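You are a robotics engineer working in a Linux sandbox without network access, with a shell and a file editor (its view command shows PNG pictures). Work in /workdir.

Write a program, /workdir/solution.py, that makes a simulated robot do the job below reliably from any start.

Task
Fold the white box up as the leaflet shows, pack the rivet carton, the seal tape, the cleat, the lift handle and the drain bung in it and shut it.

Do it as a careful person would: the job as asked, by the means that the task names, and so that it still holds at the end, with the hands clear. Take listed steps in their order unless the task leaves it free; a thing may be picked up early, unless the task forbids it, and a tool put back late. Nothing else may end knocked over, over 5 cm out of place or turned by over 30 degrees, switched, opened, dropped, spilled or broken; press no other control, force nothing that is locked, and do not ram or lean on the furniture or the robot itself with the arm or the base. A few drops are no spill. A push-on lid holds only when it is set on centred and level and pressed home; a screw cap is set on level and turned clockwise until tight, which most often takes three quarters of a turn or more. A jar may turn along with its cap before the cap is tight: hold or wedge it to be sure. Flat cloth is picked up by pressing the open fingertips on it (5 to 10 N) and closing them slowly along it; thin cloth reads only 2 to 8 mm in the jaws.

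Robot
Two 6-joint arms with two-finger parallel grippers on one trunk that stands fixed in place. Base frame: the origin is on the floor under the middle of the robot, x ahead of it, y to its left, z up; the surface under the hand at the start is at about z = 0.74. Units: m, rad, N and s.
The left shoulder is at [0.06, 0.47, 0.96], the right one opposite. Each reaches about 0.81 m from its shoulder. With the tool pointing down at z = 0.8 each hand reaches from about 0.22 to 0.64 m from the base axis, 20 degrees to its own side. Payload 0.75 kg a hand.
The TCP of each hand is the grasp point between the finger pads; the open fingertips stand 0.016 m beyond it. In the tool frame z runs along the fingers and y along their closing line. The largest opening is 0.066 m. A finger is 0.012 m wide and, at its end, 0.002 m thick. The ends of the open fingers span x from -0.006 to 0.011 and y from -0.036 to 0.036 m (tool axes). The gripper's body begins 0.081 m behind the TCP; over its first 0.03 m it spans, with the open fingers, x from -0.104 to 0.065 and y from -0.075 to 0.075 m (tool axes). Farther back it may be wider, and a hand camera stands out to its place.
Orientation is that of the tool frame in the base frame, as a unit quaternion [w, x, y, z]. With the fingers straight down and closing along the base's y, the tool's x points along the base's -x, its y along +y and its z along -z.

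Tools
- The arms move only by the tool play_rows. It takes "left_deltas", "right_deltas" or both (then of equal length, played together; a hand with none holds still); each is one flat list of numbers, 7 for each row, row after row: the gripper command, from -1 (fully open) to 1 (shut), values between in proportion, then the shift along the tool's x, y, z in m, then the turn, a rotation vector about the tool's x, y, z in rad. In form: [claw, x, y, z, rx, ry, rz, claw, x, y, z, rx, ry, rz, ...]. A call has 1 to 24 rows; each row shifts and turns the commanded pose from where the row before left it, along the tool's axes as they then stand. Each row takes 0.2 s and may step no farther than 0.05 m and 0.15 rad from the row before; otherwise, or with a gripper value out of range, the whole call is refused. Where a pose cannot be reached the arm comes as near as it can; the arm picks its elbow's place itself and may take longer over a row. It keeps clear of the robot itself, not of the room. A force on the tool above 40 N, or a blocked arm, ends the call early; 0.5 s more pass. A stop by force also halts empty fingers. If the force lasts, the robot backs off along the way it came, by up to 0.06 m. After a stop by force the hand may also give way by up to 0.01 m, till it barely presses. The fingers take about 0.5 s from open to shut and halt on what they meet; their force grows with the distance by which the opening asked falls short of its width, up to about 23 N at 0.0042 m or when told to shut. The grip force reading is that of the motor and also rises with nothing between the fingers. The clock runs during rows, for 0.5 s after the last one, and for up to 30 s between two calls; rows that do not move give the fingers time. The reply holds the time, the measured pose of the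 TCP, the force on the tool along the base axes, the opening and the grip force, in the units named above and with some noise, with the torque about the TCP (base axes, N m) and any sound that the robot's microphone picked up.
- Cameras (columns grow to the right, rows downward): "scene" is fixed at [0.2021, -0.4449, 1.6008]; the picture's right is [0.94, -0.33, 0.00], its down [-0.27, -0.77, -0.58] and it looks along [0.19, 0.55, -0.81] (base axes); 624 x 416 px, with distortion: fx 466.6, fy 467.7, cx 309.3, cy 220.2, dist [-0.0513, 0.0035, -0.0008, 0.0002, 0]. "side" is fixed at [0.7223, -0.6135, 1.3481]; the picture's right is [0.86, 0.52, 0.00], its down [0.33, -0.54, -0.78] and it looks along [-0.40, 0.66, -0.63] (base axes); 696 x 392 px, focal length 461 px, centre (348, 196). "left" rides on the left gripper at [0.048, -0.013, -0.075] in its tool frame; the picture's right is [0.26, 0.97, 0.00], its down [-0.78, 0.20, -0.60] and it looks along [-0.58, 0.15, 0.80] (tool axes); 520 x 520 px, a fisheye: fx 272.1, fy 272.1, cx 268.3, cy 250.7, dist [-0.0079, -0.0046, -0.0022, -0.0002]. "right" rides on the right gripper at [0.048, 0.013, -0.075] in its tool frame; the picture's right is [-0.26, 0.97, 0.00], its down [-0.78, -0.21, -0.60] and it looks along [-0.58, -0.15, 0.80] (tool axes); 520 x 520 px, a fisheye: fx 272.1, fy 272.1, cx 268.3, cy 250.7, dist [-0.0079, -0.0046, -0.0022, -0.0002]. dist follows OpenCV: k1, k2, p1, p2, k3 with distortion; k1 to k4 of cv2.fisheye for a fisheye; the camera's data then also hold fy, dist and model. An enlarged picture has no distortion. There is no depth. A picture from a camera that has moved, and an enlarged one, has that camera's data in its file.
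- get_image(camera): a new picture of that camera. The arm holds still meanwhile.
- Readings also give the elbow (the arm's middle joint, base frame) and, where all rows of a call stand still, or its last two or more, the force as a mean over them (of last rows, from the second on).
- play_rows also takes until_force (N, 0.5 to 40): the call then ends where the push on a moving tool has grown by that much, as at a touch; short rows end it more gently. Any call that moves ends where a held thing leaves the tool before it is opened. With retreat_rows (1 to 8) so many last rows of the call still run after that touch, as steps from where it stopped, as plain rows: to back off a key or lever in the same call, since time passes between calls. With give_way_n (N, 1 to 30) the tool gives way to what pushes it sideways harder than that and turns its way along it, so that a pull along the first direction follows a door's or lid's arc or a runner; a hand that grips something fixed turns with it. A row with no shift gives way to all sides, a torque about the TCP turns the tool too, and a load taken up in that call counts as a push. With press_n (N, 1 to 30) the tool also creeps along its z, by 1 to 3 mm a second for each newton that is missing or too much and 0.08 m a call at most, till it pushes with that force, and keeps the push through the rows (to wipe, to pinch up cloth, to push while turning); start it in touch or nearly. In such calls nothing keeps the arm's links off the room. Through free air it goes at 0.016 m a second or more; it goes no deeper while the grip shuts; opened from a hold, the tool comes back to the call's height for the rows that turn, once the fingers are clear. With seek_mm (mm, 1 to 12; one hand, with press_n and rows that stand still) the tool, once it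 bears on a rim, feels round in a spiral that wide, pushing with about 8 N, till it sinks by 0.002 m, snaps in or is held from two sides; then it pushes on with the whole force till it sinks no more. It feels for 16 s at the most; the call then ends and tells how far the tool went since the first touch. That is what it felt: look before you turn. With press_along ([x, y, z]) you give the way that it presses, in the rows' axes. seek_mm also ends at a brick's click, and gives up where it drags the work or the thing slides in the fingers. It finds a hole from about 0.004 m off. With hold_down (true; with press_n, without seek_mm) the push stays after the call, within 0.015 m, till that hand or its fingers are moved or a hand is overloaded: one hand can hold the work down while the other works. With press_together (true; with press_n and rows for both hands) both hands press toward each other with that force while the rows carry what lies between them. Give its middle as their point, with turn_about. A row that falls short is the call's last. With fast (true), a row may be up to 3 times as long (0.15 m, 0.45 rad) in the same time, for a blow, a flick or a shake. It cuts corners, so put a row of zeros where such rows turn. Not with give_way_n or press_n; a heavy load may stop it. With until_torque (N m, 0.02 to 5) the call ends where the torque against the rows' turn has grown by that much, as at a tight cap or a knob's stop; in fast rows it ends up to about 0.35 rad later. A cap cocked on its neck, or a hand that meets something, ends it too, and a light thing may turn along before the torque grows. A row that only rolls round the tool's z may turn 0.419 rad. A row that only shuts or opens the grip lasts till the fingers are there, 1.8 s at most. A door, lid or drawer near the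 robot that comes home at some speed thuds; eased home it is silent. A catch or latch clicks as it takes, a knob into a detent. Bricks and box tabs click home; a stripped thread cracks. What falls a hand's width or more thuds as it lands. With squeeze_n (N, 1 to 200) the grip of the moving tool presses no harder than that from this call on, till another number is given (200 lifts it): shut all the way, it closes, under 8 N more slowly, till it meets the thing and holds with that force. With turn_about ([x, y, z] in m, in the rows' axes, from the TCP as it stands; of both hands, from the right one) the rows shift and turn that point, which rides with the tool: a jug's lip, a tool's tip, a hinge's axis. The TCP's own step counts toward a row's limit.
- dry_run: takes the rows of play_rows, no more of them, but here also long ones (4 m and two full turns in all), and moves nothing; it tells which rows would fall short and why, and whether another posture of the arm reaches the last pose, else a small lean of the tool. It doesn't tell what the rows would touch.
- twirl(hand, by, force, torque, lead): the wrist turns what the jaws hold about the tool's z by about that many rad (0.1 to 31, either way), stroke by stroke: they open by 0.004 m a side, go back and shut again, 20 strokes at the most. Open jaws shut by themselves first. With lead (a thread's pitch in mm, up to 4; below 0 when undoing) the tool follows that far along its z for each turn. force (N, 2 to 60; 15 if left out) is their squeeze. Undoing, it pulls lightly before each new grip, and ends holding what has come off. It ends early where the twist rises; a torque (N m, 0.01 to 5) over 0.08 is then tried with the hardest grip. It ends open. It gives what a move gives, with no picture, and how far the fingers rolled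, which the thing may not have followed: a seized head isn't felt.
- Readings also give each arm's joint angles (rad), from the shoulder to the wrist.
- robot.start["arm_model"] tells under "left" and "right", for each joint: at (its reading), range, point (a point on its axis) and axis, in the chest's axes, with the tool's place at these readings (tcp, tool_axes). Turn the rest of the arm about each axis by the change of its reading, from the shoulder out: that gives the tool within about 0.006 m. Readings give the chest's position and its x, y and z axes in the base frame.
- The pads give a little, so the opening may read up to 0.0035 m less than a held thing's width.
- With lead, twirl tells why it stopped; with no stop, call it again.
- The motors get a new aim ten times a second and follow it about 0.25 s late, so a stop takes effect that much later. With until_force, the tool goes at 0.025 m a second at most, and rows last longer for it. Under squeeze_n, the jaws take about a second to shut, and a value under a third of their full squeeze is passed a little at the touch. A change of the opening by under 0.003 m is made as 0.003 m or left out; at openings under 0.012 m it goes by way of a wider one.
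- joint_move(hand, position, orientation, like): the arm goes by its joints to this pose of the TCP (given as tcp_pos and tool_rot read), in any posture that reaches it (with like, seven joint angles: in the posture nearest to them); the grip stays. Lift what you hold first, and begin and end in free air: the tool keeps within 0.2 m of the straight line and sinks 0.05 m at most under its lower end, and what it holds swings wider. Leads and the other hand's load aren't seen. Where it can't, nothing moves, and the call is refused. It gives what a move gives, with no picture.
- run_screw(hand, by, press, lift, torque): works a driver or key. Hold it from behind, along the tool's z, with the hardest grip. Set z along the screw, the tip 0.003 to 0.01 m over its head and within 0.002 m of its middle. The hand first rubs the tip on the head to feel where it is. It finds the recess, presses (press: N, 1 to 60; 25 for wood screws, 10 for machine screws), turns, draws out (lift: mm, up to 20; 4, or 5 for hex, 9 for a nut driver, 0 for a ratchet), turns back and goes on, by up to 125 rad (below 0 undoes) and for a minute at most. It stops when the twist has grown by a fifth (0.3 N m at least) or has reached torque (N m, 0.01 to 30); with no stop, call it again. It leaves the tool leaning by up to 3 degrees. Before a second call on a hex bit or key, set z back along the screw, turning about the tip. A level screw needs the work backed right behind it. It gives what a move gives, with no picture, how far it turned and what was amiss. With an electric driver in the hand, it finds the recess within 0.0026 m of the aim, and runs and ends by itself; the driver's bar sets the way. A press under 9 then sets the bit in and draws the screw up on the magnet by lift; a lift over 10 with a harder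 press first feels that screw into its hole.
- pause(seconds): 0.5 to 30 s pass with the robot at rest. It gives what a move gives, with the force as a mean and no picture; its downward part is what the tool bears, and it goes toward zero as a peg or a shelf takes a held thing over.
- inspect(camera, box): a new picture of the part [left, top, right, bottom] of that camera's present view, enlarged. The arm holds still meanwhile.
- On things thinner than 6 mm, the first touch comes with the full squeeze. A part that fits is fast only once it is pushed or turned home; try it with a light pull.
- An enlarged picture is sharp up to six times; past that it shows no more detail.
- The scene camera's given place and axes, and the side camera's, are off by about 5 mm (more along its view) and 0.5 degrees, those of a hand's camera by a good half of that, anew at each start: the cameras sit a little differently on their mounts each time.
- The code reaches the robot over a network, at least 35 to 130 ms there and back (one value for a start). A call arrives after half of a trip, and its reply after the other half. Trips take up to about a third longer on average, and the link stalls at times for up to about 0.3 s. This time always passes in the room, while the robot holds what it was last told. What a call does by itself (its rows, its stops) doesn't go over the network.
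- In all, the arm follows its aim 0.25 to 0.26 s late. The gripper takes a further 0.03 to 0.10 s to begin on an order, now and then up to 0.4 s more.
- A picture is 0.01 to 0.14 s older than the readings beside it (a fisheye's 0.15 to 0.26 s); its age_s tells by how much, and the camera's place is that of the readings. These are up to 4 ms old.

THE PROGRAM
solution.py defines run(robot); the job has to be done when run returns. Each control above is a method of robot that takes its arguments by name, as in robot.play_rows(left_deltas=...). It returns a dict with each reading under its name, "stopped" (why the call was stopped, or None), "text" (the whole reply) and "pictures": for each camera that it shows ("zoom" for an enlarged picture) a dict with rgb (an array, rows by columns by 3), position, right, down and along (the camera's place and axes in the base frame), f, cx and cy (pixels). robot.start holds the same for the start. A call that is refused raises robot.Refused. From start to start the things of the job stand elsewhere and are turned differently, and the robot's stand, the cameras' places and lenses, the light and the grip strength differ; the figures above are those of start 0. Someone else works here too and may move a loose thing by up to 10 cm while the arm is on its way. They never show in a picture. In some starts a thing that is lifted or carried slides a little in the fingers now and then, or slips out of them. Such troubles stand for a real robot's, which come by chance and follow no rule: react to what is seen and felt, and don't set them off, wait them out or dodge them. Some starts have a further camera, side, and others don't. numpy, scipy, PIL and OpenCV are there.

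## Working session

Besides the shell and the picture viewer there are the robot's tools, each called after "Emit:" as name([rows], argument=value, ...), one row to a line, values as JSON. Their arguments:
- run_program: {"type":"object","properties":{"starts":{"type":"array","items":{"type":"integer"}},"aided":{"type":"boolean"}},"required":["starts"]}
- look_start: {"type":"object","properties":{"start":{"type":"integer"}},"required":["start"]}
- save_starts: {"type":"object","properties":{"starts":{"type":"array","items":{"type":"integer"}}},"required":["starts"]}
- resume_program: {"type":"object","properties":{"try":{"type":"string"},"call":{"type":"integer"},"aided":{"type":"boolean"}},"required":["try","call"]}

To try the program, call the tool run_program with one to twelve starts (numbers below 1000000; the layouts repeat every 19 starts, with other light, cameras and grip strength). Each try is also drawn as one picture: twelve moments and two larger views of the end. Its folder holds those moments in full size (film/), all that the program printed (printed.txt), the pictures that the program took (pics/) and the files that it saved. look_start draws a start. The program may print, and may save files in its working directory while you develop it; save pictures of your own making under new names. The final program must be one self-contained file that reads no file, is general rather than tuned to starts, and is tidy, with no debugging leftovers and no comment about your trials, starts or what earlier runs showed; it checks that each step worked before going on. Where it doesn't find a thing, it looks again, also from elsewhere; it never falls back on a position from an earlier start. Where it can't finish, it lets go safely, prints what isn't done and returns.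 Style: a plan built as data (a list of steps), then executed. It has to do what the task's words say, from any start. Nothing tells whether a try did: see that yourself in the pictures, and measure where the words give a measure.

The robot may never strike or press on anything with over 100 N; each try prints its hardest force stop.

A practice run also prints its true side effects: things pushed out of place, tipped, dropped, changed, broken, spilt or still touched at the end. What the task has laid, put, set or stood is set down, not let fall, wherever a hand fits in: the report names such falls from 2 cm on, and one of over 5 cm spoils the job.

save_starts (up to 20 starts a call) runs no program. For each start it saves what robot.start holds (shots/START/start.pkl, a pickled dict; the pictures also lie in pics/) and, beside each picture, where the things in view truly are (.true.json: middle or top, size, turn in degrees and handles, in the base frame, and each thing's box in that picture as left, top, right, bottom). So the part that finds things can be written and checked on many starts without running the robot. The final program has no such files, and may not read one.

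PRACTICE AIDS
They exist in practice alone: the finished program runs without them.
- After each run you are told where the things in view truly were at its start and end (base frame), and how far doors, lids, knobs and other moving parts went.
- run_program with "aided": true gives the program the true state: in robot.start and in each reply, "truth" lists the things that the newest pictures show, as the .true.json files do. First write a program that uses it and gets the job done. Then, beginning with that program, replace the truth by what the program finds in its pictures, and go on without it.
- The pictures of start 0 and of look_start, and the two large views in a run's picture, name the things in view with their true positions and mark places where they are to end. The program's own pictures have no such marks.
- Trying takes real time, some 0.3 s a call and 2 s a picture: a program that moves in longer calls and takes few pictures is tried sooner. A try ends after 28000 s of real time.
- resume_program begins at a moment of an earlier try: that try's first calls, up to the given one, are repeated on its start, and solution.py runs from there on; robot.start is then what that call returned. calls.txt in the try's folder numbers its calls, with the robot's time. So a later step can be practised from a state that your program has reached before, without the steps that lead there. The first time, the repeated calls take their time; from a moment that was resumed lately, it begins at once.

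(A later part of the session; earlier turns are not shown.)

Emit:
run_program(starts=[4,25])

```text
start 4: the program ran to its end; ended at 324 s after 266 calls; force stops 0; side effects: none; picture: runs/010_start4/film.png
truly, at the start (base frame, m): white box middle [0.484, 0.214, 0.741], turned 4.0 degrees; rivet carton middle [0.32, -0.048, 0.75], turned 129.0 degrees; white box inside top [0.484, 0.215, 0.743], turned 4.0 degrees; seal tape middle [0.55, -0.033, 0.749], turned 18.0 degrees; cleat middle [0.442, -0.042, 0.749], turned 28.0 degrees; lift handle middle [0.537, -0.129, 0.75], turned 99.0 degrees; drain bung middle [0.435, -0.125, 0.75], turned -22.0 degrees; white box left back ear middle [0.352, 0.306, 0.741], turned to 0.0 degrees (shut 90.0, open 0.0); white box left side middle [0.358, 0.205, 0.741], turned to 0.0 degrees (shut 90.0, open 0.0); white box back wall middle [0.478, 0.315, 0.741], turned to -0.0 degrees (shut 90.0, open 0.0); lamp rocker middle [0.37, -0.23, 0.759], turned -87.0 degrees; white box left lid wing middle [0.356, 0.406, 0.741], turned to 0.0 degrees (shut 90.0, open 0.0); white box left front ear middle [0.365, 0.103, 0.741], turned to -0.0 degrees (shut 90.0, open 0.0); lamp rocker middle [0.37, -0.286, 0.759], turned -94.0 degrees; white box lid middle [0.472, 0.41, 0.741], turned to 0.0 degrees (shut 90.0, open 0.0); white box front wall middle [0.491, 0.112, 0.741], turned to -0.0 degrees (shut 90.0, open 0.0)
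truly, at the end (base frame, m): white box middle [0.484, 0.214, 0.741], turned 4.0 degrees; rivet carton middle [0.32, -0.048, 0.75], turned 129.0 degrees; white box inside top [0.484, 0.215, 0.743], turned 4.0 degrees; seal tape middle [0.55, -0.033, 0.749], turned 18.0 degrees; cleat middle [0.442, -0.042, 0.749], turned 28.0 degrees; lift handle middle [0.537, -0.129, 0.75], turned 99.0 degrees; drain bung middle [0.435, -0.125, 0.75], turned -22.0 degrees; white box left front ear middle [0.365, 0.103, 0.741], turned to -0.0 degrees (shut 90.0, open 0.0); white box front wall middle [0.491, 0.112, 0.741], turned to -0.0 degrees (shut 90.0, open 0.0); white box wall top middle [0.493, 0.085, 0.741], turned to -0.0 degrees (shut 90.0, open 0.0); white box inner wall middle [0.495, 0.057, 0.741], turned to -0.0 degrees (shut 90.0, open 0.0); white box left side middle [0.358, 0.205, 0.741], turned to 0.0 degrees (shut 90.0, open 0.0); white box right front ear middle [0.617, 0.119, 0.741], turned to -0.0 degrees (shut 90.0, open 0.0); white box left back ear middle [0.352, 0.306, 0.741], turned to 0.0 degrees (shut 90.0, open 0.0); white box back wall middle [0.478, 0.315, 0.741], turned to -0.0 degrees (shut 90.0, open 0.0); white box right side middle [0.61, 0.222, 0.741], turned to 0.0 degrees (shut 90.0, open 0.0)
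truly, parts that move: white box left back ear turns from 90 (shut) to 0 (open) degrees: 0 at the start, 0 to 0 on the way, 0 at the end; white box left side turns from 90 (shut) to 0 (open) degrees: 0 at the start, 0 to 0 on the way, 0 at the end; white box back wall turns from 90 (shut) to 0 (open) degrees: -0 at the start, -0 to -0 on the way, -0 at the end; white box left lid wing turns from 90 (shut) to 0 (open) degrees: 0 at the start, 0 to 0 on the way, 0 at the end; white box left front ear turns from 90 (shut) to 0 (open) degrees: -0 at the start, -0 to -0 on the way, -0 at the end; white box lid turns from 90 (shut) to 0 (open) degrees: 0 at the start, 0 to 0 on the way, 0 at the end; white box front wall turns from 90 (shut) to 0 (open) degrees: -0 at the start, -0 to -0 on the way, -0 at the end; white box wall top turns from 90 (shut) to 0 (open) degrees: -0 at the start, -0 to -0 on the way, -0 at the end

start 25: the program ran to its end; ended at 348 s after 266 calls; force stops 0; side effects: none; picture: runs/010_start25/film.png
truly, at the start (base frame, m): white box middle [0.401, 0.099, 0.741], turned 8.0 degrees; rivet carton middle [0.508, -0.193, 0.75], turned 93.0 degrees; white box inside top [0.401, 0.1, 0.743], turned 8.0 degrees; seal tape middle [0.632, -0.188, 0.749], turned -16.0 degrees; cleat middle [0.434, -0.168, 0.749], turned -54.0 degrees; lift handle middle [0.326, -0.335, 0.75], turned -167.0 degrees; drain bung middle [0.341, -0.163, 0.75], turned -19.0 degrees; white box left side middle [0.276, 0.082, 0.741], turned to 0.0 degrees (shut 90.0, open 0.0); white box front wall middle [0.414, -0.002, 0.741], turned to -0.0 degrees (shut 90.0, open 0.0); white box left front ear middle [0.29, -0.02, 0.741], turned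 to -0.0 degrees (shut 90.0, open 0.0); lamp rocker middle [0.37, -0.43, 0.759], turned -87.0 degrees; voltmeter middle [0.455, -0.445, 0.754], turned -86.0 degrees; white box wall top middle [0.418, -0.029, 0.741], turned to -0.0 degrees (shut 90.0, open 0.0); white box back wall middle [0.388, 0.199, 0.741], turned to -0.0 degrees (shut 90.0, open 0.0); cube relay middle [0.53, -0.455, 0.758], turned -85.0 degrees; white box left back ear middle [0.263, 0.182, 0.741], turned to 0.0 degrees (shut 90.0, open 0.0)
truly, at the end (base frame, m): white box middle [0.401, 0.099, 0.741], turned 8.0 degrees; rivet carton middle [0.508, -0.193, 0.75], turned 93.0 degrees; white box inside top [0.401, 0.1, 0.743], turned 8.0 degrees; seal tape middle [0.632, -0.188, 0.749], turned -16.0 degrees; cleat middle [0.434, -0.168, 0.749], turned -54.0 degrees; lift handle middle [0.326, -0.335, 0.75], turned -167.0 degrees; drain bung middle [0.341, -0.163, 0.75], turned -19.0 degrees; white box left front ear middle [0.29, -0.02, 0.741], turned to -0.0 degrees (shut 90.0, open 0.0); white box inner wall middle [0.422, -0.057, 0.741], turned to -0.0 degrees (shut 90.0, open 0.0); white box wall top middle [0.418, -0.029, 0.741], turned to -0.0 degrees (shut 90.0, open 0.0); white box front wall middle [0.414, -0.002, 0.741], turned to -0.0 degrees (shut 90.0, open 0.0); white box left side middle [0.276, 0.082, 0.741], turned to 0.0 degrees (shut 90.0, open 0.0); white box right front ear middle [0.54, 0.014, 0.741], turned to -0.0 degrees (shut 90.0, open 0.0); white box left back ear middle [0.263, 0.182, 0.741], turned to 0.0 degrees (shut 90.0, open 0.0); white box back wall middle [0.388, 0.199, 0.741], turned to -0.0 degrees (shut 90.0, open 0.0); white box lid flap middle [0.363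, 0.385, 0.741], turned to 0.0 degrees (shut 90.0, open 0.0)
truly, parts that move: white box left side turns from 90 (shut) to 0 (open) degrees: 0 at the start, 0 to 0 on the way, 0 at the end; white box front wall turns from 90 (shut) to 0 (open) degrees: -0 at the start, -0 to -0 on the way, -0 at the end; white box left front ear turns from 90 (shut) to 0 (open) degrees: -0 at the start, -0 to -0 on the way, -0 at the end; white box wall top turns from 90 (shut) to 0 (open) degrees: -0 at the start, -0 to -0 on the way, -0 at the end; white box back wall turns from 90 (shut) to 0 (open) degrees: -0 at the start, -0 to -0 on the way, -0 at the end; white box left back ear turns from 90 (shut) to 0 (open) degrees: 0 at the start, 0 to 0 on the way, 0 at the end; white box lid flap turns from 90 (shut) to 0 (open) degrees: 0 at the start, 0 to 0 on the way, 0 at the end; white box left lid wing turns from 90 (shut) to 0 (open) degrees: 0 at the start, 0 to 0 on the way, 0 at the end
```

```bash
cd /workdir; cat runs/010*/out.txt; cat > dev/sag2.py <<'EOF'
exec(open('dev/base.py').read()+open('dev/vision.py').read()+open('dev/rig.py').read())
import pickle,sys
np.set_printoptions(precision=1,suppress=True,linewidth=200)
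im=np.full((6*130,1500,3),255,np.uint8); x=0
for d in ('runs/010_start4','runs/010_start25'):
    L=pickle.load(open(d+'/log.pkl','rb'))
    for l in L[1:]:
        if len(l['hands'])>1: continue
        h=l['hands'][0]; q=ik(h,read_pose(l['r'],h)); qc=ik(h,l['aims'][h])
        e=(qc-q+sag(h,q))*1000; x+=3
        for k in range(6):
            s=l['slide'][h][k]
            cv2.circle(im,(x,int(65+130*k-2.5*e[k])),2,(0,0,255) if s>.9 else (255,0,0) if s<-.9 else (0,160,0),-1)
for k in range(6):
    for v in (-10,0,10): cv2.line(im,(0,int(65+130*k-2.5*v)),(1500,int(65+130*k-2.5*v)),(180,180,180))
cv2.imwrite('pics/a.png',im)
EOF
python3 dev/sag2.py
```

```text
== snap 266 end t=348.3
== snap 266 end t=324.2
```

View /workdir/pics/a.png

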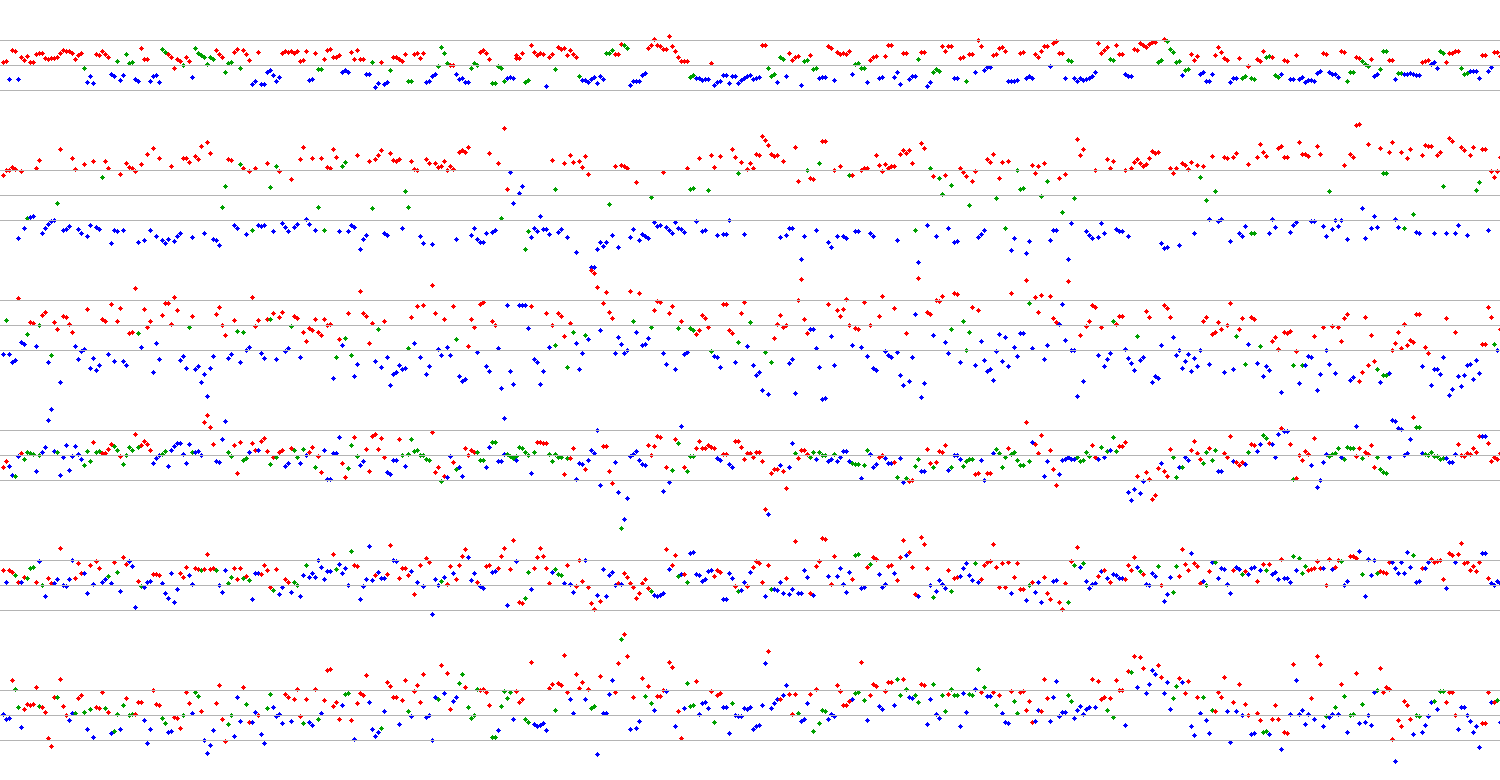

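```bash
cd /workdir && ls dev runs && cat dev/base.py
```

```text
dev:
base.py
cal0.py
devtools.py
e1.py
e2.py
e3.py
e4.py
e5.py
fing0.py
fing1.py
flatfit.py
geo0.py
job.py
kin0.py
mk.py
mont.py
o.sh
parts.txt
rect0.py
rig.py
sag0.py
sag1.py
sag2.py
simple.py
t_top.py
t_vis.py
vision.py

runs:
002_start2
003_start2
004_start13
005_start6
005_start8
007_start8
008_start8
009_start8
010_start25
010_start4
import numpy as np
import cv2
from scipy.spatial.transform import Rotation as Rot
from scipy.optimize import least_squares
from scipy import ndimage

HANDS = ("left", "right")
SIDE = {"left": 1.0, "right": -1.0}


def unit(v):
    v = np.asarray(v, float)
    return v / np.linalg.norm(v)


def rotm(v):
    return cv2.Rodrigues(np.asarray(v, float))[0]


def rotv(m):
    return Rot.from_matrix(m).as_rotvec()


def rx(a):
    c, s = np.cos(a), np.sin(a)
    return np.array([[1, 0, 0], [0, c, -s], [0, s, c]])


def ry(a):
    c, s = np.cos(a), np.sin(a)
    return np.array([[c, 0, s], [0, 1, 0], [-s, 0, c]])


def rz(a):
    c, s = np.cos(a), np.sin(a)
    return np.array([[c, -s, 0], [s, c, 0], [0, 0, 1]])


def pose(p, r):
    t = np.eye(4)
    t[:3, :3], t[:3, 3] = r, p
    return t


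def inv(t):
    return pose(-t[:3, :3].T @ t[:3, 3], t[:3, :3].T)


def read_pose(reply, hand):
    w, x, y, z = reply[hand + "_tool_rot"]
    return pose(reply[hand + "_tcp_pos"], Rot.from_quat([x, y, z, w]).as_matrix())


def read_joints(reply, hand):
    return np.delete(np.array(reply[hand + "_joint angles"], float), 2)


DOWN = np.diag([-1.0, 1.0, -1.0])
UPPER, FORE, HAND = np.array([0.05955, 0.0, 0.3]), 0.3, 0.1998
LIMITS = np.array([[-3.05, 3.05], [-1.81, 1.22], [0.035, 3.10], [-3.05, 3.05], [-1.83, 2.199], [-3.05, 3.05]])


def shoulder(hand):
    return np.array([0.06, 0.47 * SIDE[hand], 0.96])


def chain(hand, q):
    """Tool pose, and a point on each joint's axis with that axis."""
    s = -SIDE[hand]
    r1 = rz(s * q[0])
    r2 = r1 @ ry(q[1])
    r3 = r2 @ ry(q[2])
    r4 = r3 @ rz(s * q[3])
    r5 = r4 @ ry(q[4])
    p0 = shoulder(hand)
    elbow = p0 + r2 @ UPPER
    wrist = elbow + FORE * r3[:, 2]
    points = np.array([p0, p0, elbow, wrist, wrist, wrist])
    axes = np.array([[0, 0, s], r1[:, 1], r1[:, 1], s * r3[:, 2], r4[:, 1], s * r5[:, 2]])
    return pose(wrist + HAND * r5[:, 2], r5 @ rz(s * q[5])), points, axes


def fk(hand, q):
    return chain(hand, q)[0]


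def jacobian(hand, q):
    t, points, axes = chain(hand, q)
    return np.vstack([np.cross(axes, t[:3, 3] - points).T, axes.T])


def ik(hand, t):
    """Joint angles (elbow up, wrist bent forward) for a tool pose; stretched out when it is too far."""
    s = -SIDE[hand]
    w = t[:3, 3] - HAND * t[:3, 2] - shoulder(hand)
    head, d, a = np.arctan2(w[1], w[0]), np.linalg.norm(w), np.linalg.norm(UPPER)
    d = min(d, a + FORE - 1e-4)
    skew = np.arctan2(UPPER[0], UPPER[2])
    q2 = np.arctan2(np.hypot(w[0], w[1]), w[2]) - np.arccos((a * a + d * d - FORE ** 2) / (2 * a * d)) - skew
    q3 = np.pi - np.arccos((a * a + FORE ** 2 - d * d) / (2 * a * FORE)) + skew
    m = (rz(head) @ ry(q2 + q3)).T @ t[:3, :3]
    return np.array([s * head, q2, q3, s * np.arctan2(m[1, 2], m[0, 2]), np.arccos(np.clip(m[2, 2], -1, 1)),
                     s * np.arctan2(m[2, 1], -m[2, 0])])


class Camera:
    """A picture with its lens and its place."""

    def __init__(self, pic):
        self.rgb = np.asarray(pic["rgb"])
        self.f = np.array([pic["f"], pic.get("fy", pic["f"])], float)
        self.c = np.array([pic["cx"], pic["cy"]], float)
        self.model, self.dist = pic.get("model"), pic.get("dist")
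        u, _, vt = np.linalg.svd(np.column_stack([pic["right"], pic["down"], pic["along"]]))
        self.t = pose(pic["position"], u @ vt)

    def lens(self, p):
        """Pixels of points given in the camera's axes."""
        if self.model == "fisheye":
            r = np.maximum(np.hypot(p[..., 0], p[..., 1]), 1e-9)
            th, k = np.arctan2(r, p[..., 2]), self.dist
            t2 = np.minimum(th, 1.6) ** 2
            xy = p[..., :2] * (th * (1 + t2 * (k[0] + t2 * (k[1] + t2 * (k[2] + t2 * k[3])))) / r)[..., None]
        else:
            xy = p[..., :2] / np.maximum(p[..., 2:], 1e-4)
            if self.dist is not None:
                k1, k2, p1, p2, k3 = self.dist
                x, y = np.clip(xy[..., 0], -1.5, 1.5), np.clip(xy[..., 1], -1.5, 1.5)
                r2 = x * x + y * y
                g = 1 + r2 * (k1 + r2 * (k2 + r2 * k3))
                xy = np.stack([x * g + 2 * p1 * x * y + p2 * (r2 + 2 * x * x),
                               y * g + p1 * (r2 + 2 * y * y) + 2 * p2 * x * y], -1)
        return xy * self.f + self.c - 0.5

    def project(self, p):
        return self.lens((np.asarray(p, float) - self.t[:3, 3]) @ self.t[:3, :3])

    def rays(self, px):
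        xy = (np.asarray(px, float).reshape(-1, 2) + 0.5 - self.c) / self.f
        if self.model == "fisheye":
            rd, k = np.maximum(np.hypot(*xy.T), 1e-9), self.dist
            th = rd.copy()
            for _ in range(8):
                t2 = th * th
                th = rd / (1 + t2 * (k[0] + t2 * (k[1] + t2 * (k[2] + t2 * k[3]))))
            d = np.column_stack([xy * (np.sin(th) / rd)[:, None], np.cos(th)])
        else:
            if self.dist is not None:
                xy = cv2.undistortPoints(xy[:, None], np.eye(3), np.asarray(self.dist, float))[:, 0]
            d = np.column_stack([xy, np.ones(len(xy))])
        return (d / np.linalg.norm(d, axis=1)[:, None]) @ self.t[:3, :3].T

    def on_plane(self, px, z):
        d = self.rays(px)
        return self.t[:3, 3] + d * ((z - self.t[2, 3]) / d[:, 2])[:, None]


def sample(img, px, border=0.0):
    px = np.clip(np.asarray(px, np.float32), -50, 5000)
    flat = px.reshape(-1, px.shape[-2], 2)
    out = cv2.remap(img, flat[..., 0], flat[..., 1], cv2.INTER_LINEAR, borderValue=border)
    return out.reshape(px.shape[:-1] + img.shape[2:])


def find_steps(img, u, n, reach, hidden=None):
    """Where the picture darkens most along the normals n from the pixels u: offset and depth."""
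    s = np.arange(-reach - 1.5, reach + 1.6, 0.5)
    px = u[:, None] + n[:, None] * s[None, :, None]
    profile = sample(img, px)
    fall = profile[:, :-4] - profile[:, 4:]
    if hidden is not None:
        fall = fall * (sample(hidden, px, 1.0)[:, 2:-2] < 0.01)
    s = s[2:-2]
    k = 1 + np.argmax((fall * (1 - 0.4 * (s / (reach + 1)) ** 2))[:, 1:-1], axis=1)
    i = np.arange(len(k))
    a, b, c = fall[i, k - 1], fall[i, k], fall[i, k + 1]
    depth = np.where((b >= a) & (b >= c), b, 0)
    return s[k] + 0.25 * np.clip((a - c) / np.minimum(a - 2 * b + c, -1e-6), -2, 2), depth
```

```bash
cd /workdir && cat dev/vision.py
```

```text
# ---------------------------------------------------------------- the box and how it is seen
TABLE, BOARD = 0.74, 0.003
UP = np.array([0.0, 0.0, 1.0])


def box_panels():
    """Each panel: parent, a point of its crease, the way out from it, outline (mm), cut edges."""
    def both(half):
        return half + [(-u, v) for u, v in half[::-1]]

    tabs = [(99.2, -132.5), (95.8, -179.7), (73.5, -179.7), (71.5, -182.7), (40.5, -182.7), (38.5, -179.7)]
    out = {
        "base": (None, (0, 0), (1, 0), both([(101.5, -76.5), (101.5, 76.5)]), []),
        "front": ("base", (0, -76.5), (0, -1), both([(103, -76.5), (103, -125.6)]), [0, 2]),
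        "top": ("front", (0, -125.6), (0, -1), both([(99.2, -125.6), (99.2, -132.5)]), [0, 2]),
        "inner": ("top", (0, -132.5), (0, -1), both(tabs), range(11)),
        "back": ("base", (0, 76.5), (0, 1), both([(101.8, 76.5), (101.8, 125.6)]), [0, 2]),
        "lid": ("back", (0, 125.6), (0, 1), both([(96.5, 125.6), (96.5, 268.5)]), []),
        "flap": ("lid", (0, 268.5), (0, 1), both([(92.7, 268.5), (81, 310)]), [0, 1, 2]),
    }
    for s, name in ((-1, "near"), (1, "far")):
        def at(points):
            return [(s * u, v) for u, v in points]
        out[name] = ("base", (s * 101.5, 0), (s, 0), at([(101.5, -74), (151, -74), (151, 74), (101.5, 74)]), [1])
        out[name + " front ear"] = (name, (s * 127, -73), (0, -1), at(
            [(105.2, -73), (105.2, -133.5), (139, -133.5), (149.2, -113.5), (149.2, -73)]), range(4))
        out[name + " back ear"] = (name, (s * 127, 73), (0, 1), at(
            [(105, 73), (105, 129.6), (139, 129.6), (149.2, 109.6), (149.2, 73)]), range(4))
        out[name + " wing"] = ("lid", (s * 96.5, 197), (s, 0), at(
            [(96.5, 132), (104.5, 133.5), (113.5, 138.5), (122, 148.5), (130, 160), (138.5, 177), (138.5, 246.5),
             (96.5, 263)]), range(7))
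    return out


PANELS = box_panels()
NAMES = list(PANELS)
INDEX = {name: k for k, name in enumerate(NAMES)}
OUTLINES = [np.array(PANELS[name][3], float) / 1000 for name in NAMES]


def cut_edges(step=0.004):
    """Points along the cut edges of the flat blank: panel, place, outward normal."""
    rows = []
    slots = [np.array([(37.7, -72.7), (37.7, -68), (74.5, -68), (74.5, -72.7)]) * [s, 1] / 1000 for s in (-1, 1)]
    shapes = [(k, OUTLINES[k], PANELS[name][4], 1) for k, name in enumerate(NAMES)]
    for k, poly, cuts, out in shapes + [(0, slot, [1, 3], -1) for slot in slots]:
        nxt = np.roll(poly, -1, 0)
        turn = out * np.sign(np.sum(poly[:, 0] * nxt[:, 1] - poly[:, 1] * nxt[:, 0]))
        for e in cuts:
            d = nxt[e] - poly[e]
            count = int(np.linalg.norm(d) / step)
            rows += [[k, *(poly[e] + d * (j + 0.5) / count), 0, *(turn * unit([d[1], -d[0]])), 0] for j in range(count)]
    rows = np.array(rows)
    return rows[:, 0].astype(int), rows[:, 1:4], rows[:, 4:7]


def carried_by():
    """[i, k] tells whether the crease of panel k moves panel i."""
    m = np.eye(len(NAMES), dtype=bool)
    for k, name in enumerate(NAMES[1:], 1):
        m[k] |= m[INDEX[PANELS[name][0]]]
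    return m


EDGE_PANEL, EDGE_AT, EDGE_OUT = cut_edges()
CARRIED = carried_by()


def in_polygon(p, poly):
    a, b = poly[None], np.roll(poly, -1, 0)[None]
    x, y = p[:, :1], p[:, 1:2]
    span = b[..., 1] - a[..., 1]
    cross = a[..., 0] + (y - a[..., 1]) * (b[..., 0] - a[..., 0]) / np.where(span == 0, 1e-12, span)
    return (((a[..., 1] > y) != (b[..., 1] > y)) & (x < cross)).sum(1) % 2 == 1


class Box:
    """The place of the box's floor (under its middle) and the angle of every crease."""

    def __init__(self, x, y, yaw):
        self.t = pose([x, y, TABLE], rz(yaw))
        self.angles = np.zeros(len(NAMES))

    def copy(self):
        other = Box(0, 0, 0)
        other.t, other.angles = self.t.copy(), self.angles.copy()
        return other

    @property
    def yaw(self):
        return np.arctan2(self.t[1, 0], self.t[0, 0])

    def __getitem__(self, name):
        return np.degrees(self.angles[INDEX[name]])

    def __setitem__(self, name, degrees):
        self.angles[INDEX[name]] = np.radians(degrees)

    def frames(self):
        """For each panel: its transform from the flat blank, a point of its crease, the crease's axis."""
        ts, points, axes = [self.t @ pose(UP * BOARD / 2, np.eye(3))], [self.t[:3, 3]], [UP]
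        for k, name in enumerate(NAMES[1:], 1):
            parent, at, out = PANELS[name][:3]
            p, a, t = np.array([*at, 0]) / 1000, np.array([out[1], -out[0], 0.0]), ts[INDEX[parent]]
            r = rotm(a * self.angles[k])
            ts.append(t @ pose(p - r @ p, r))
            points.append(t[:3, :3] @ p + t[:3, 3])
            axes.append(t[:3, :3] @ a)
        return np.array(ts), np.array(points), np.array(axes)

    def seen_edges(self, eye, pick=slice(None)):
        """The rims of the faces turned to the eye: points, outward normals, tangents, whether in sight."""
        ts = self.frames()[0]
        panel = EDGE_PANEL[pick]
        r, o = ts[panel, :3, :3], ts[panel, :3, 3]
        p = np.einsum("nij,nj->ni", r, EDGE_AT[pick]) + o
        out, face = np.einsum("nij,nj->ni", r, EDGE_OUT[pick]), r[:, :, 2]
        slant = ((eye - p) * face).sum(1) / np.linalg.norm(eye - p, axis=1)
        p = p + face * (np.sign(slant) * BOARD / 2)[:, None]
        free = np.abs(slant) > 0.1
        for k, t in enumerate(ts):
            a, e = (p - t[:3, 3]) @ t[:3, :3], (eye - t[:3, 3]) @ t[:3, :3]
            i = np.flatnonzero((a[:, 2] * e[2] < 0) & (panel != k) & free)
            if len(i):
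                hit = a[i] + (e - a[i]) * (a[i, 2] / (a[i, 2] - e[2]))[:, None]
                free[i[in_polygon(hit, OUTLINES[k])]] = False
        return p, out, np.cross(face, out), free


class View(Camera):
    """A picture made ready for finding the rims of white board."""

    def __init__(self, pic, name, q=None):
        super().__init__(pic)
        self.name, self.q, self.given = name, q, self.t.copy()
        rgb = cv2.GaussianBlur(self.rgb.astype(np.float32), (0, 0), 0.8)
        self.white = np.percentile(rgb[..., 0], 95)
        self.blue = rgb[..., 2] / self.white
        smooth = cv2.GaussianBlur(rgb, (0, 0), 1.2)
        self.pale = (smooth[..., 2] + 1) / (smooth[..., 0] + 1)
        self.dark = smooth[..., 0] < 0.45 * self.white
        bulk = cv2.morphologyEx((self.dark & (self.pale > 0.7)).astype(np.uint8), cv2.MORPH_OPEN, np.ones((7, 7)))
        self.hidden = cv2.dilate(bulk, np.ones((9, 9))).astype(np.float32)

    def rims(self, box, pick=slice(None)):
        """The box's rims in the picture: points, pixels, outward pixel normals, whether in sight."""
        p, out, along, free = box.seen_edges(self.t[:3, 3], pick)
        u = self.project(p)
        t = self.project(p + 1e-4 * along) - u
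        n = np.column_stack([t[:, 1], -t[:, 0]]) / np.maximum(np.linalg.norm(t, axis=1), 1e-9)[:, None]
        n *= np.sign(((self.project(p + 1e-4 * out) - u) * n).sum(1))[:, None]
        free &= ((p - self.t[:3, 3]) @ self.t[:3, 2] > 0.02) & (sample(self.hidden, u, 1.0) < 0.01)
        return p, u, n, free


def nudged(t, x):
    return pose(t[:3, 3] + x[:3], rotm(x[3:]) @ t[:3, :3])


def difference(a, b):
    return np.r_[a[:3, 3] - b[:3, 3], rotv(a[:3, :3] @ b[:3, :3].T)]


def refine(box, views, reaches, place, creases, slack):
    """Fit the box's place, its creases and the cameras to the rims seen; the last three are how far each may be off."""
    n = 6 + len(NAMES)
    sigma = np.maximum(np.r_[place, creases, np.tile(slack, len(views))], 1e-7)
    x, first, cams = np.zeros(len(sigma)), box.copy(), [v.t.copy() for v in views]
    for reach in reaches:
        _, points, axes = box.frames()
        found = []
        for j, v in enumerate(views):
            p, u, nrm, free = v.rims(box)
            v.sought, v.matched = free, np.zeros(len(p), bool)
            if not free.any():
                continue
            i = np.flatnonzero(free)
            off, depth = find_steps(v.blue, u[i], nrm[i], reach, v.hidden)
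            i, off = i[depth > 0.06], off[depth > 0.06]
            v.matched[i] = np.abs(off) < 1.3
            p, u, nrm = p[i], u[i], nrm[i]
            g = np.column_stack([((v.project(p + 1e-5 * e) - u) * nrm).sum(1) / 1e-5 for e in np.eye(3)])
            jac = np.zeros((len(i), len(x)))
            jac[:, :3], jac[:, 3:6] = g, np.cross(p - box.t[:3, 3], g)
            jac[:, 6:n] = (np.cross(axes[None], p[:, None] - points[None]) * g[:, None]).sum(2) * CARRIED[EDGE_PANEL[i]]
            jac[:, n + 6 * j:n + 6 * j + 6] = -np.hstack([g, np.cross(p - v.t[:3, 3], g)])
            found.append((jac * sigma, off, np.hypot(0.7, 0.0007 * np.linalg.norm(g, axis=1))))
        if not found:
            return np.zeros((len(x), len(x)))
        jac, off, noise = (np.concatenate(a) for a in zip(*found))
        dx = np.zeros(len(x))
        for scale in (0.7, 0.4, 0.25, 0.25):
            w = noise ** -2.0 / (1 + ((off - jac @ dx) / (scale * reach + 0.3)) ** 2) ** 2
            info = jac.T * w @ jac
            dx = np.linalg.solve(info + np.eye(len(x)), jac.T * w @ off - x / sigma)
        x += dx * sigma
        box.t, box.angles = nudged(first.t, x[:6]), first.angles + x[6:n]
        for j, v in enumerate(views):
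            v.t = nudged(cams[j], x[n + 6 * j:n + 6 * j + 6])
    return info / np.outer(sigma, sigma)


def table_grid(centre, half, cell, z):
    s = np.arange(-half, half + cell / 2, cell)
    x, y = np.meshgrid(centre[0] + s, centre[1] + s)
    return np.stack([x, y, np.full_like(x, z)], -1)


def find_blank(views, centre, half, yaws, cell=0.005):
    """The place at which the flat blank best explains the pale patch on the table, and how well."""
    grid = table_grid(centre, half + 0.35, cell, TABLE + BOARD)
    votes = 0
    for v in views:
        px = v.project(grid)
        ahead = (grid - v.t[:3, 3]) @ v.t[:3, 2] > 0.03
        lit = (sample((~v.dark).astype(np.float32), px) > 0.99) & ahead
        if lit.sum() > 200:
            pale = sample(v.pale, px)
            wood, board = np.percentile(pale[lit], [8, 92])
            votes = votes + lit * np.clip((pale - (wood + board) / 2) / 0.06, -1, 1)
    votes = np.clip(votes + np.zeros(grid.shape[:2]), -1, 1).astype(np.float32)
    k, best = int(round(0.35 / cell)), (-1, None)
    for yaw in yaws:
        mask = np.zeros((2 * k + 1, 2 * k + 1), np.uint8)
        for poly in OUTLINES:
            cv2.fillPoly(mask, [np.round((poly @ rz(yaw)[:2, :2].T / cell + k) * 16).astype(np.int32)], 1, shift=4)
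        disc = cv2.getStructuringElement(cv2.MORPH_ELLIPSE, (9, 9))
        wide, core = cv2.dilate(mask, disc).astype(np.float32), cv2.erode(mask, disc).astype(np.float32)
        shape = 2 * mask - wide - 0.8 * core
        _, score, _, (i, j) = cv2.minMaxLoc(cv2.matchTemplate(votes, shape / np.abs(shape).sum(), cv2.TM_CCORR))
        if score > best[0]:
            best = score, Box(*grid[j + k, i + k, :2], yaw)
    return best


def sight_blank(view, box):
    """Where a camera stands relative to the flat blank, and how sharply that is known; None if it is not seen well."""
    _, rough = find_blank([view], box.t[:2, 3], 0.05, box.yaw + np.radians(np.arange(-8, 9, 2)))
    still = np.zeros(len(NAMES))
    info = refine(rough, [view], (14, 10, 8, 6, 4, 3, 2, 2), np.zeros(6), still, [0.02] * 3 + [0.06] * 3)[-6:, -6:]
    if view.matched.sum() < 130 or view.matched.sum() < 0.6 * view.sought.sum():
        return None
    cov = np.linalg.inv(info + np.eye(6)) + np.diag([0.0003] * 3 + [0.0012] * 3) ** 2
    return inv(rough.t) @ view.t, np.linalg.cholesky(np.linalg.inv(cov)).T


def finger_outline():
    """Points and tangents along the outline of the open fingers as the hand's camera sees them (tool frame)."""
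    a, da = np.array([7.67, 36.0, 15.46]), np.array([0.213, 0.402, -1])
    b, db = np.array([-1.75, 33.0, 15.56]), np.array([-0.351, 0.095, -1])
    end = np.array([9.42, 0, -0.1])
    rows = [(a + t * da, da) for t in range(2, 30, 2)] + [(b + t * db, -db) for t in range(2, 60, 3)]
    rows = np.array(rows + [(b + t * end, unit(end)) for t in np.linspace(0.2, 0.8, 6)])
    return np.vstack([rows[:, 0], rows[:, 0] * [1, -1, 1]]) / 1000, np.vstack([rows[:, 1], rows[:, 1] * [-1, 1, -1]])


def find_mount(views, nominal):
    """The camera's place on the hand, from the outline of the open fingers in its pictures."""
    cam, (p, along) = views[0], finger_outline()
    img = cv2.GaussianBlur(np.log(np.mean([v.rgb.mean(2) for v in views], 0).astype(np.float32) + 20), (0, 0), 0.8)

    def pixels(x, points):
        t = nudged(nominal, x)
        return cam.lens((points - t[:3, 3]) @ t[:3, :3])

    def outline(x):
        u = pixels(x, p)
        t = pixels(x, p + 1e-4 * along) - u
        return u, np.column_stack([-t[:, 1], t[:, 0]]) / np.linalg.norm(t, axis=1)[:, None]

    def contrast(x):
        u, n = outline(x)
        return (sample(img, u - 3 * n) - sample(img, u + 3 * n)).sum()

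    steps = np.arange(-0.009, 0.0091, 0.001)
    x = max((np.r_[nominal[:3, :3] @ [a, b, c], 0, 0, 0] for a in steps for b in steps for c in (-0.003, 0, 0.003)),
            key=contrast)
    sigma = np.array([0.0025] * 3 + [0.0045] * 3)
    for reach in (6, 4, 3, 2, 2):
        u, n = outline(x)
        off, depth = find_steps(img, u, n, reach)
        w = (depth > 0.1) / (1 + (4 * off / reach) ** 2) / 0.3 ** 2
        jac = np.column_stack([((pixels(x + 1e-5 * e, p) - u) * n).sum(1) / 1e-5 for e in np.eye(6)])
        x = x + np.linalg.solve(jac.T * w @ jac + np.diag(sigma ** -2), jac.T * w @ off - x / sigma ** 2)
    return nudged(nominal, x)


class Calibration:
    """How the arms and the cameras truly stand, from sightings of the flat blank."""
    ARM = np.array([0.006] * 3 + [0.04] * 3 + [0.005] * 3 + [0.006] * 3 + [0.0004] * 3 + [0.003] * 3)
    FIXED = np.array([0.006] * 3 + [0.008] * 3)

    def __init__(self, start):
        self.mount = {h: inv(read_pose(start, h)) @ Camera(start["pictures"][h]).t for h in HANDS}
        self.x = {name: np.zeros(18 if name in HANDS else 6) for name in start["pictures"]}
        self.sightings, self.places = [], []

    def footing(self, hand):
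        x, pivot = self.x[hand], np.array([0.3, 0.15 * SIDE[hand], 0.85])
        r = rotm(x[9:12])
        return pose(x[6:9] + pivot - r @ pivot, r)

    def tool(self, hand, q):
        return self.footing(hand) @ fk(hand, q + self.x[hand][:6])

    def joints(self, hand, tool):
        return ik(hand, inv(self.footing(hand)) @ tool) - self.x[hand][:6]

    def camera(self, name, q, given):
        if name in HANDS:
            return self.tool(name, q) @ pose(self.x[name][12:15], rotm(self.x[name][15:])) @ self.mount[name]
        return nudged(given, self.x[name])

    def add(self, views, box):
        """Take in pictures of the flat blank lying near box; returns its place and the cameras that saw it."""
        used = []
        for v in views:
            v.t = self.camera(v.name, v.q, v.given)
            seen = sight_blank(v, box)
            if seen:
                self.sightings.append((v.name, v.q, v.given, len(self.places), *seen))
                used.append(v.name)
        if not used:
            return box, used
        self.places.append([*box.t[:2, 3], box.yaw])
        sigma = np.concatenate([self.ARM if name in HANDS else self.FIXED for name in self.x])
        cuts = np.cumsum([len(x) for x in self.x.values()])

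        def misfit(y):
            *parts, places = np.split(y, cuts)
            self.x, self.places = dict(zip(self.x, parts)), places.reshape(-1, 3).tolist()
            boxes = [Box(*p).t for p in self.places]
            return np.concatenate([root @ difference(boxes[k] @ rel, self.camera(name, q, given))
                                   for name, q, given, k, rel, root in self.sightings] + [y[:len(sigma)] / sigma])

        y = np.concatenate(list(self.x.values()) + self.places)
        misfit(least_squares(misfit, y, loss="soft_l1", f_scale=2, x_scale=0.01, max_nfev=25, ftol=1e-4).x)
        return Box(*self.places[-1]), used
```

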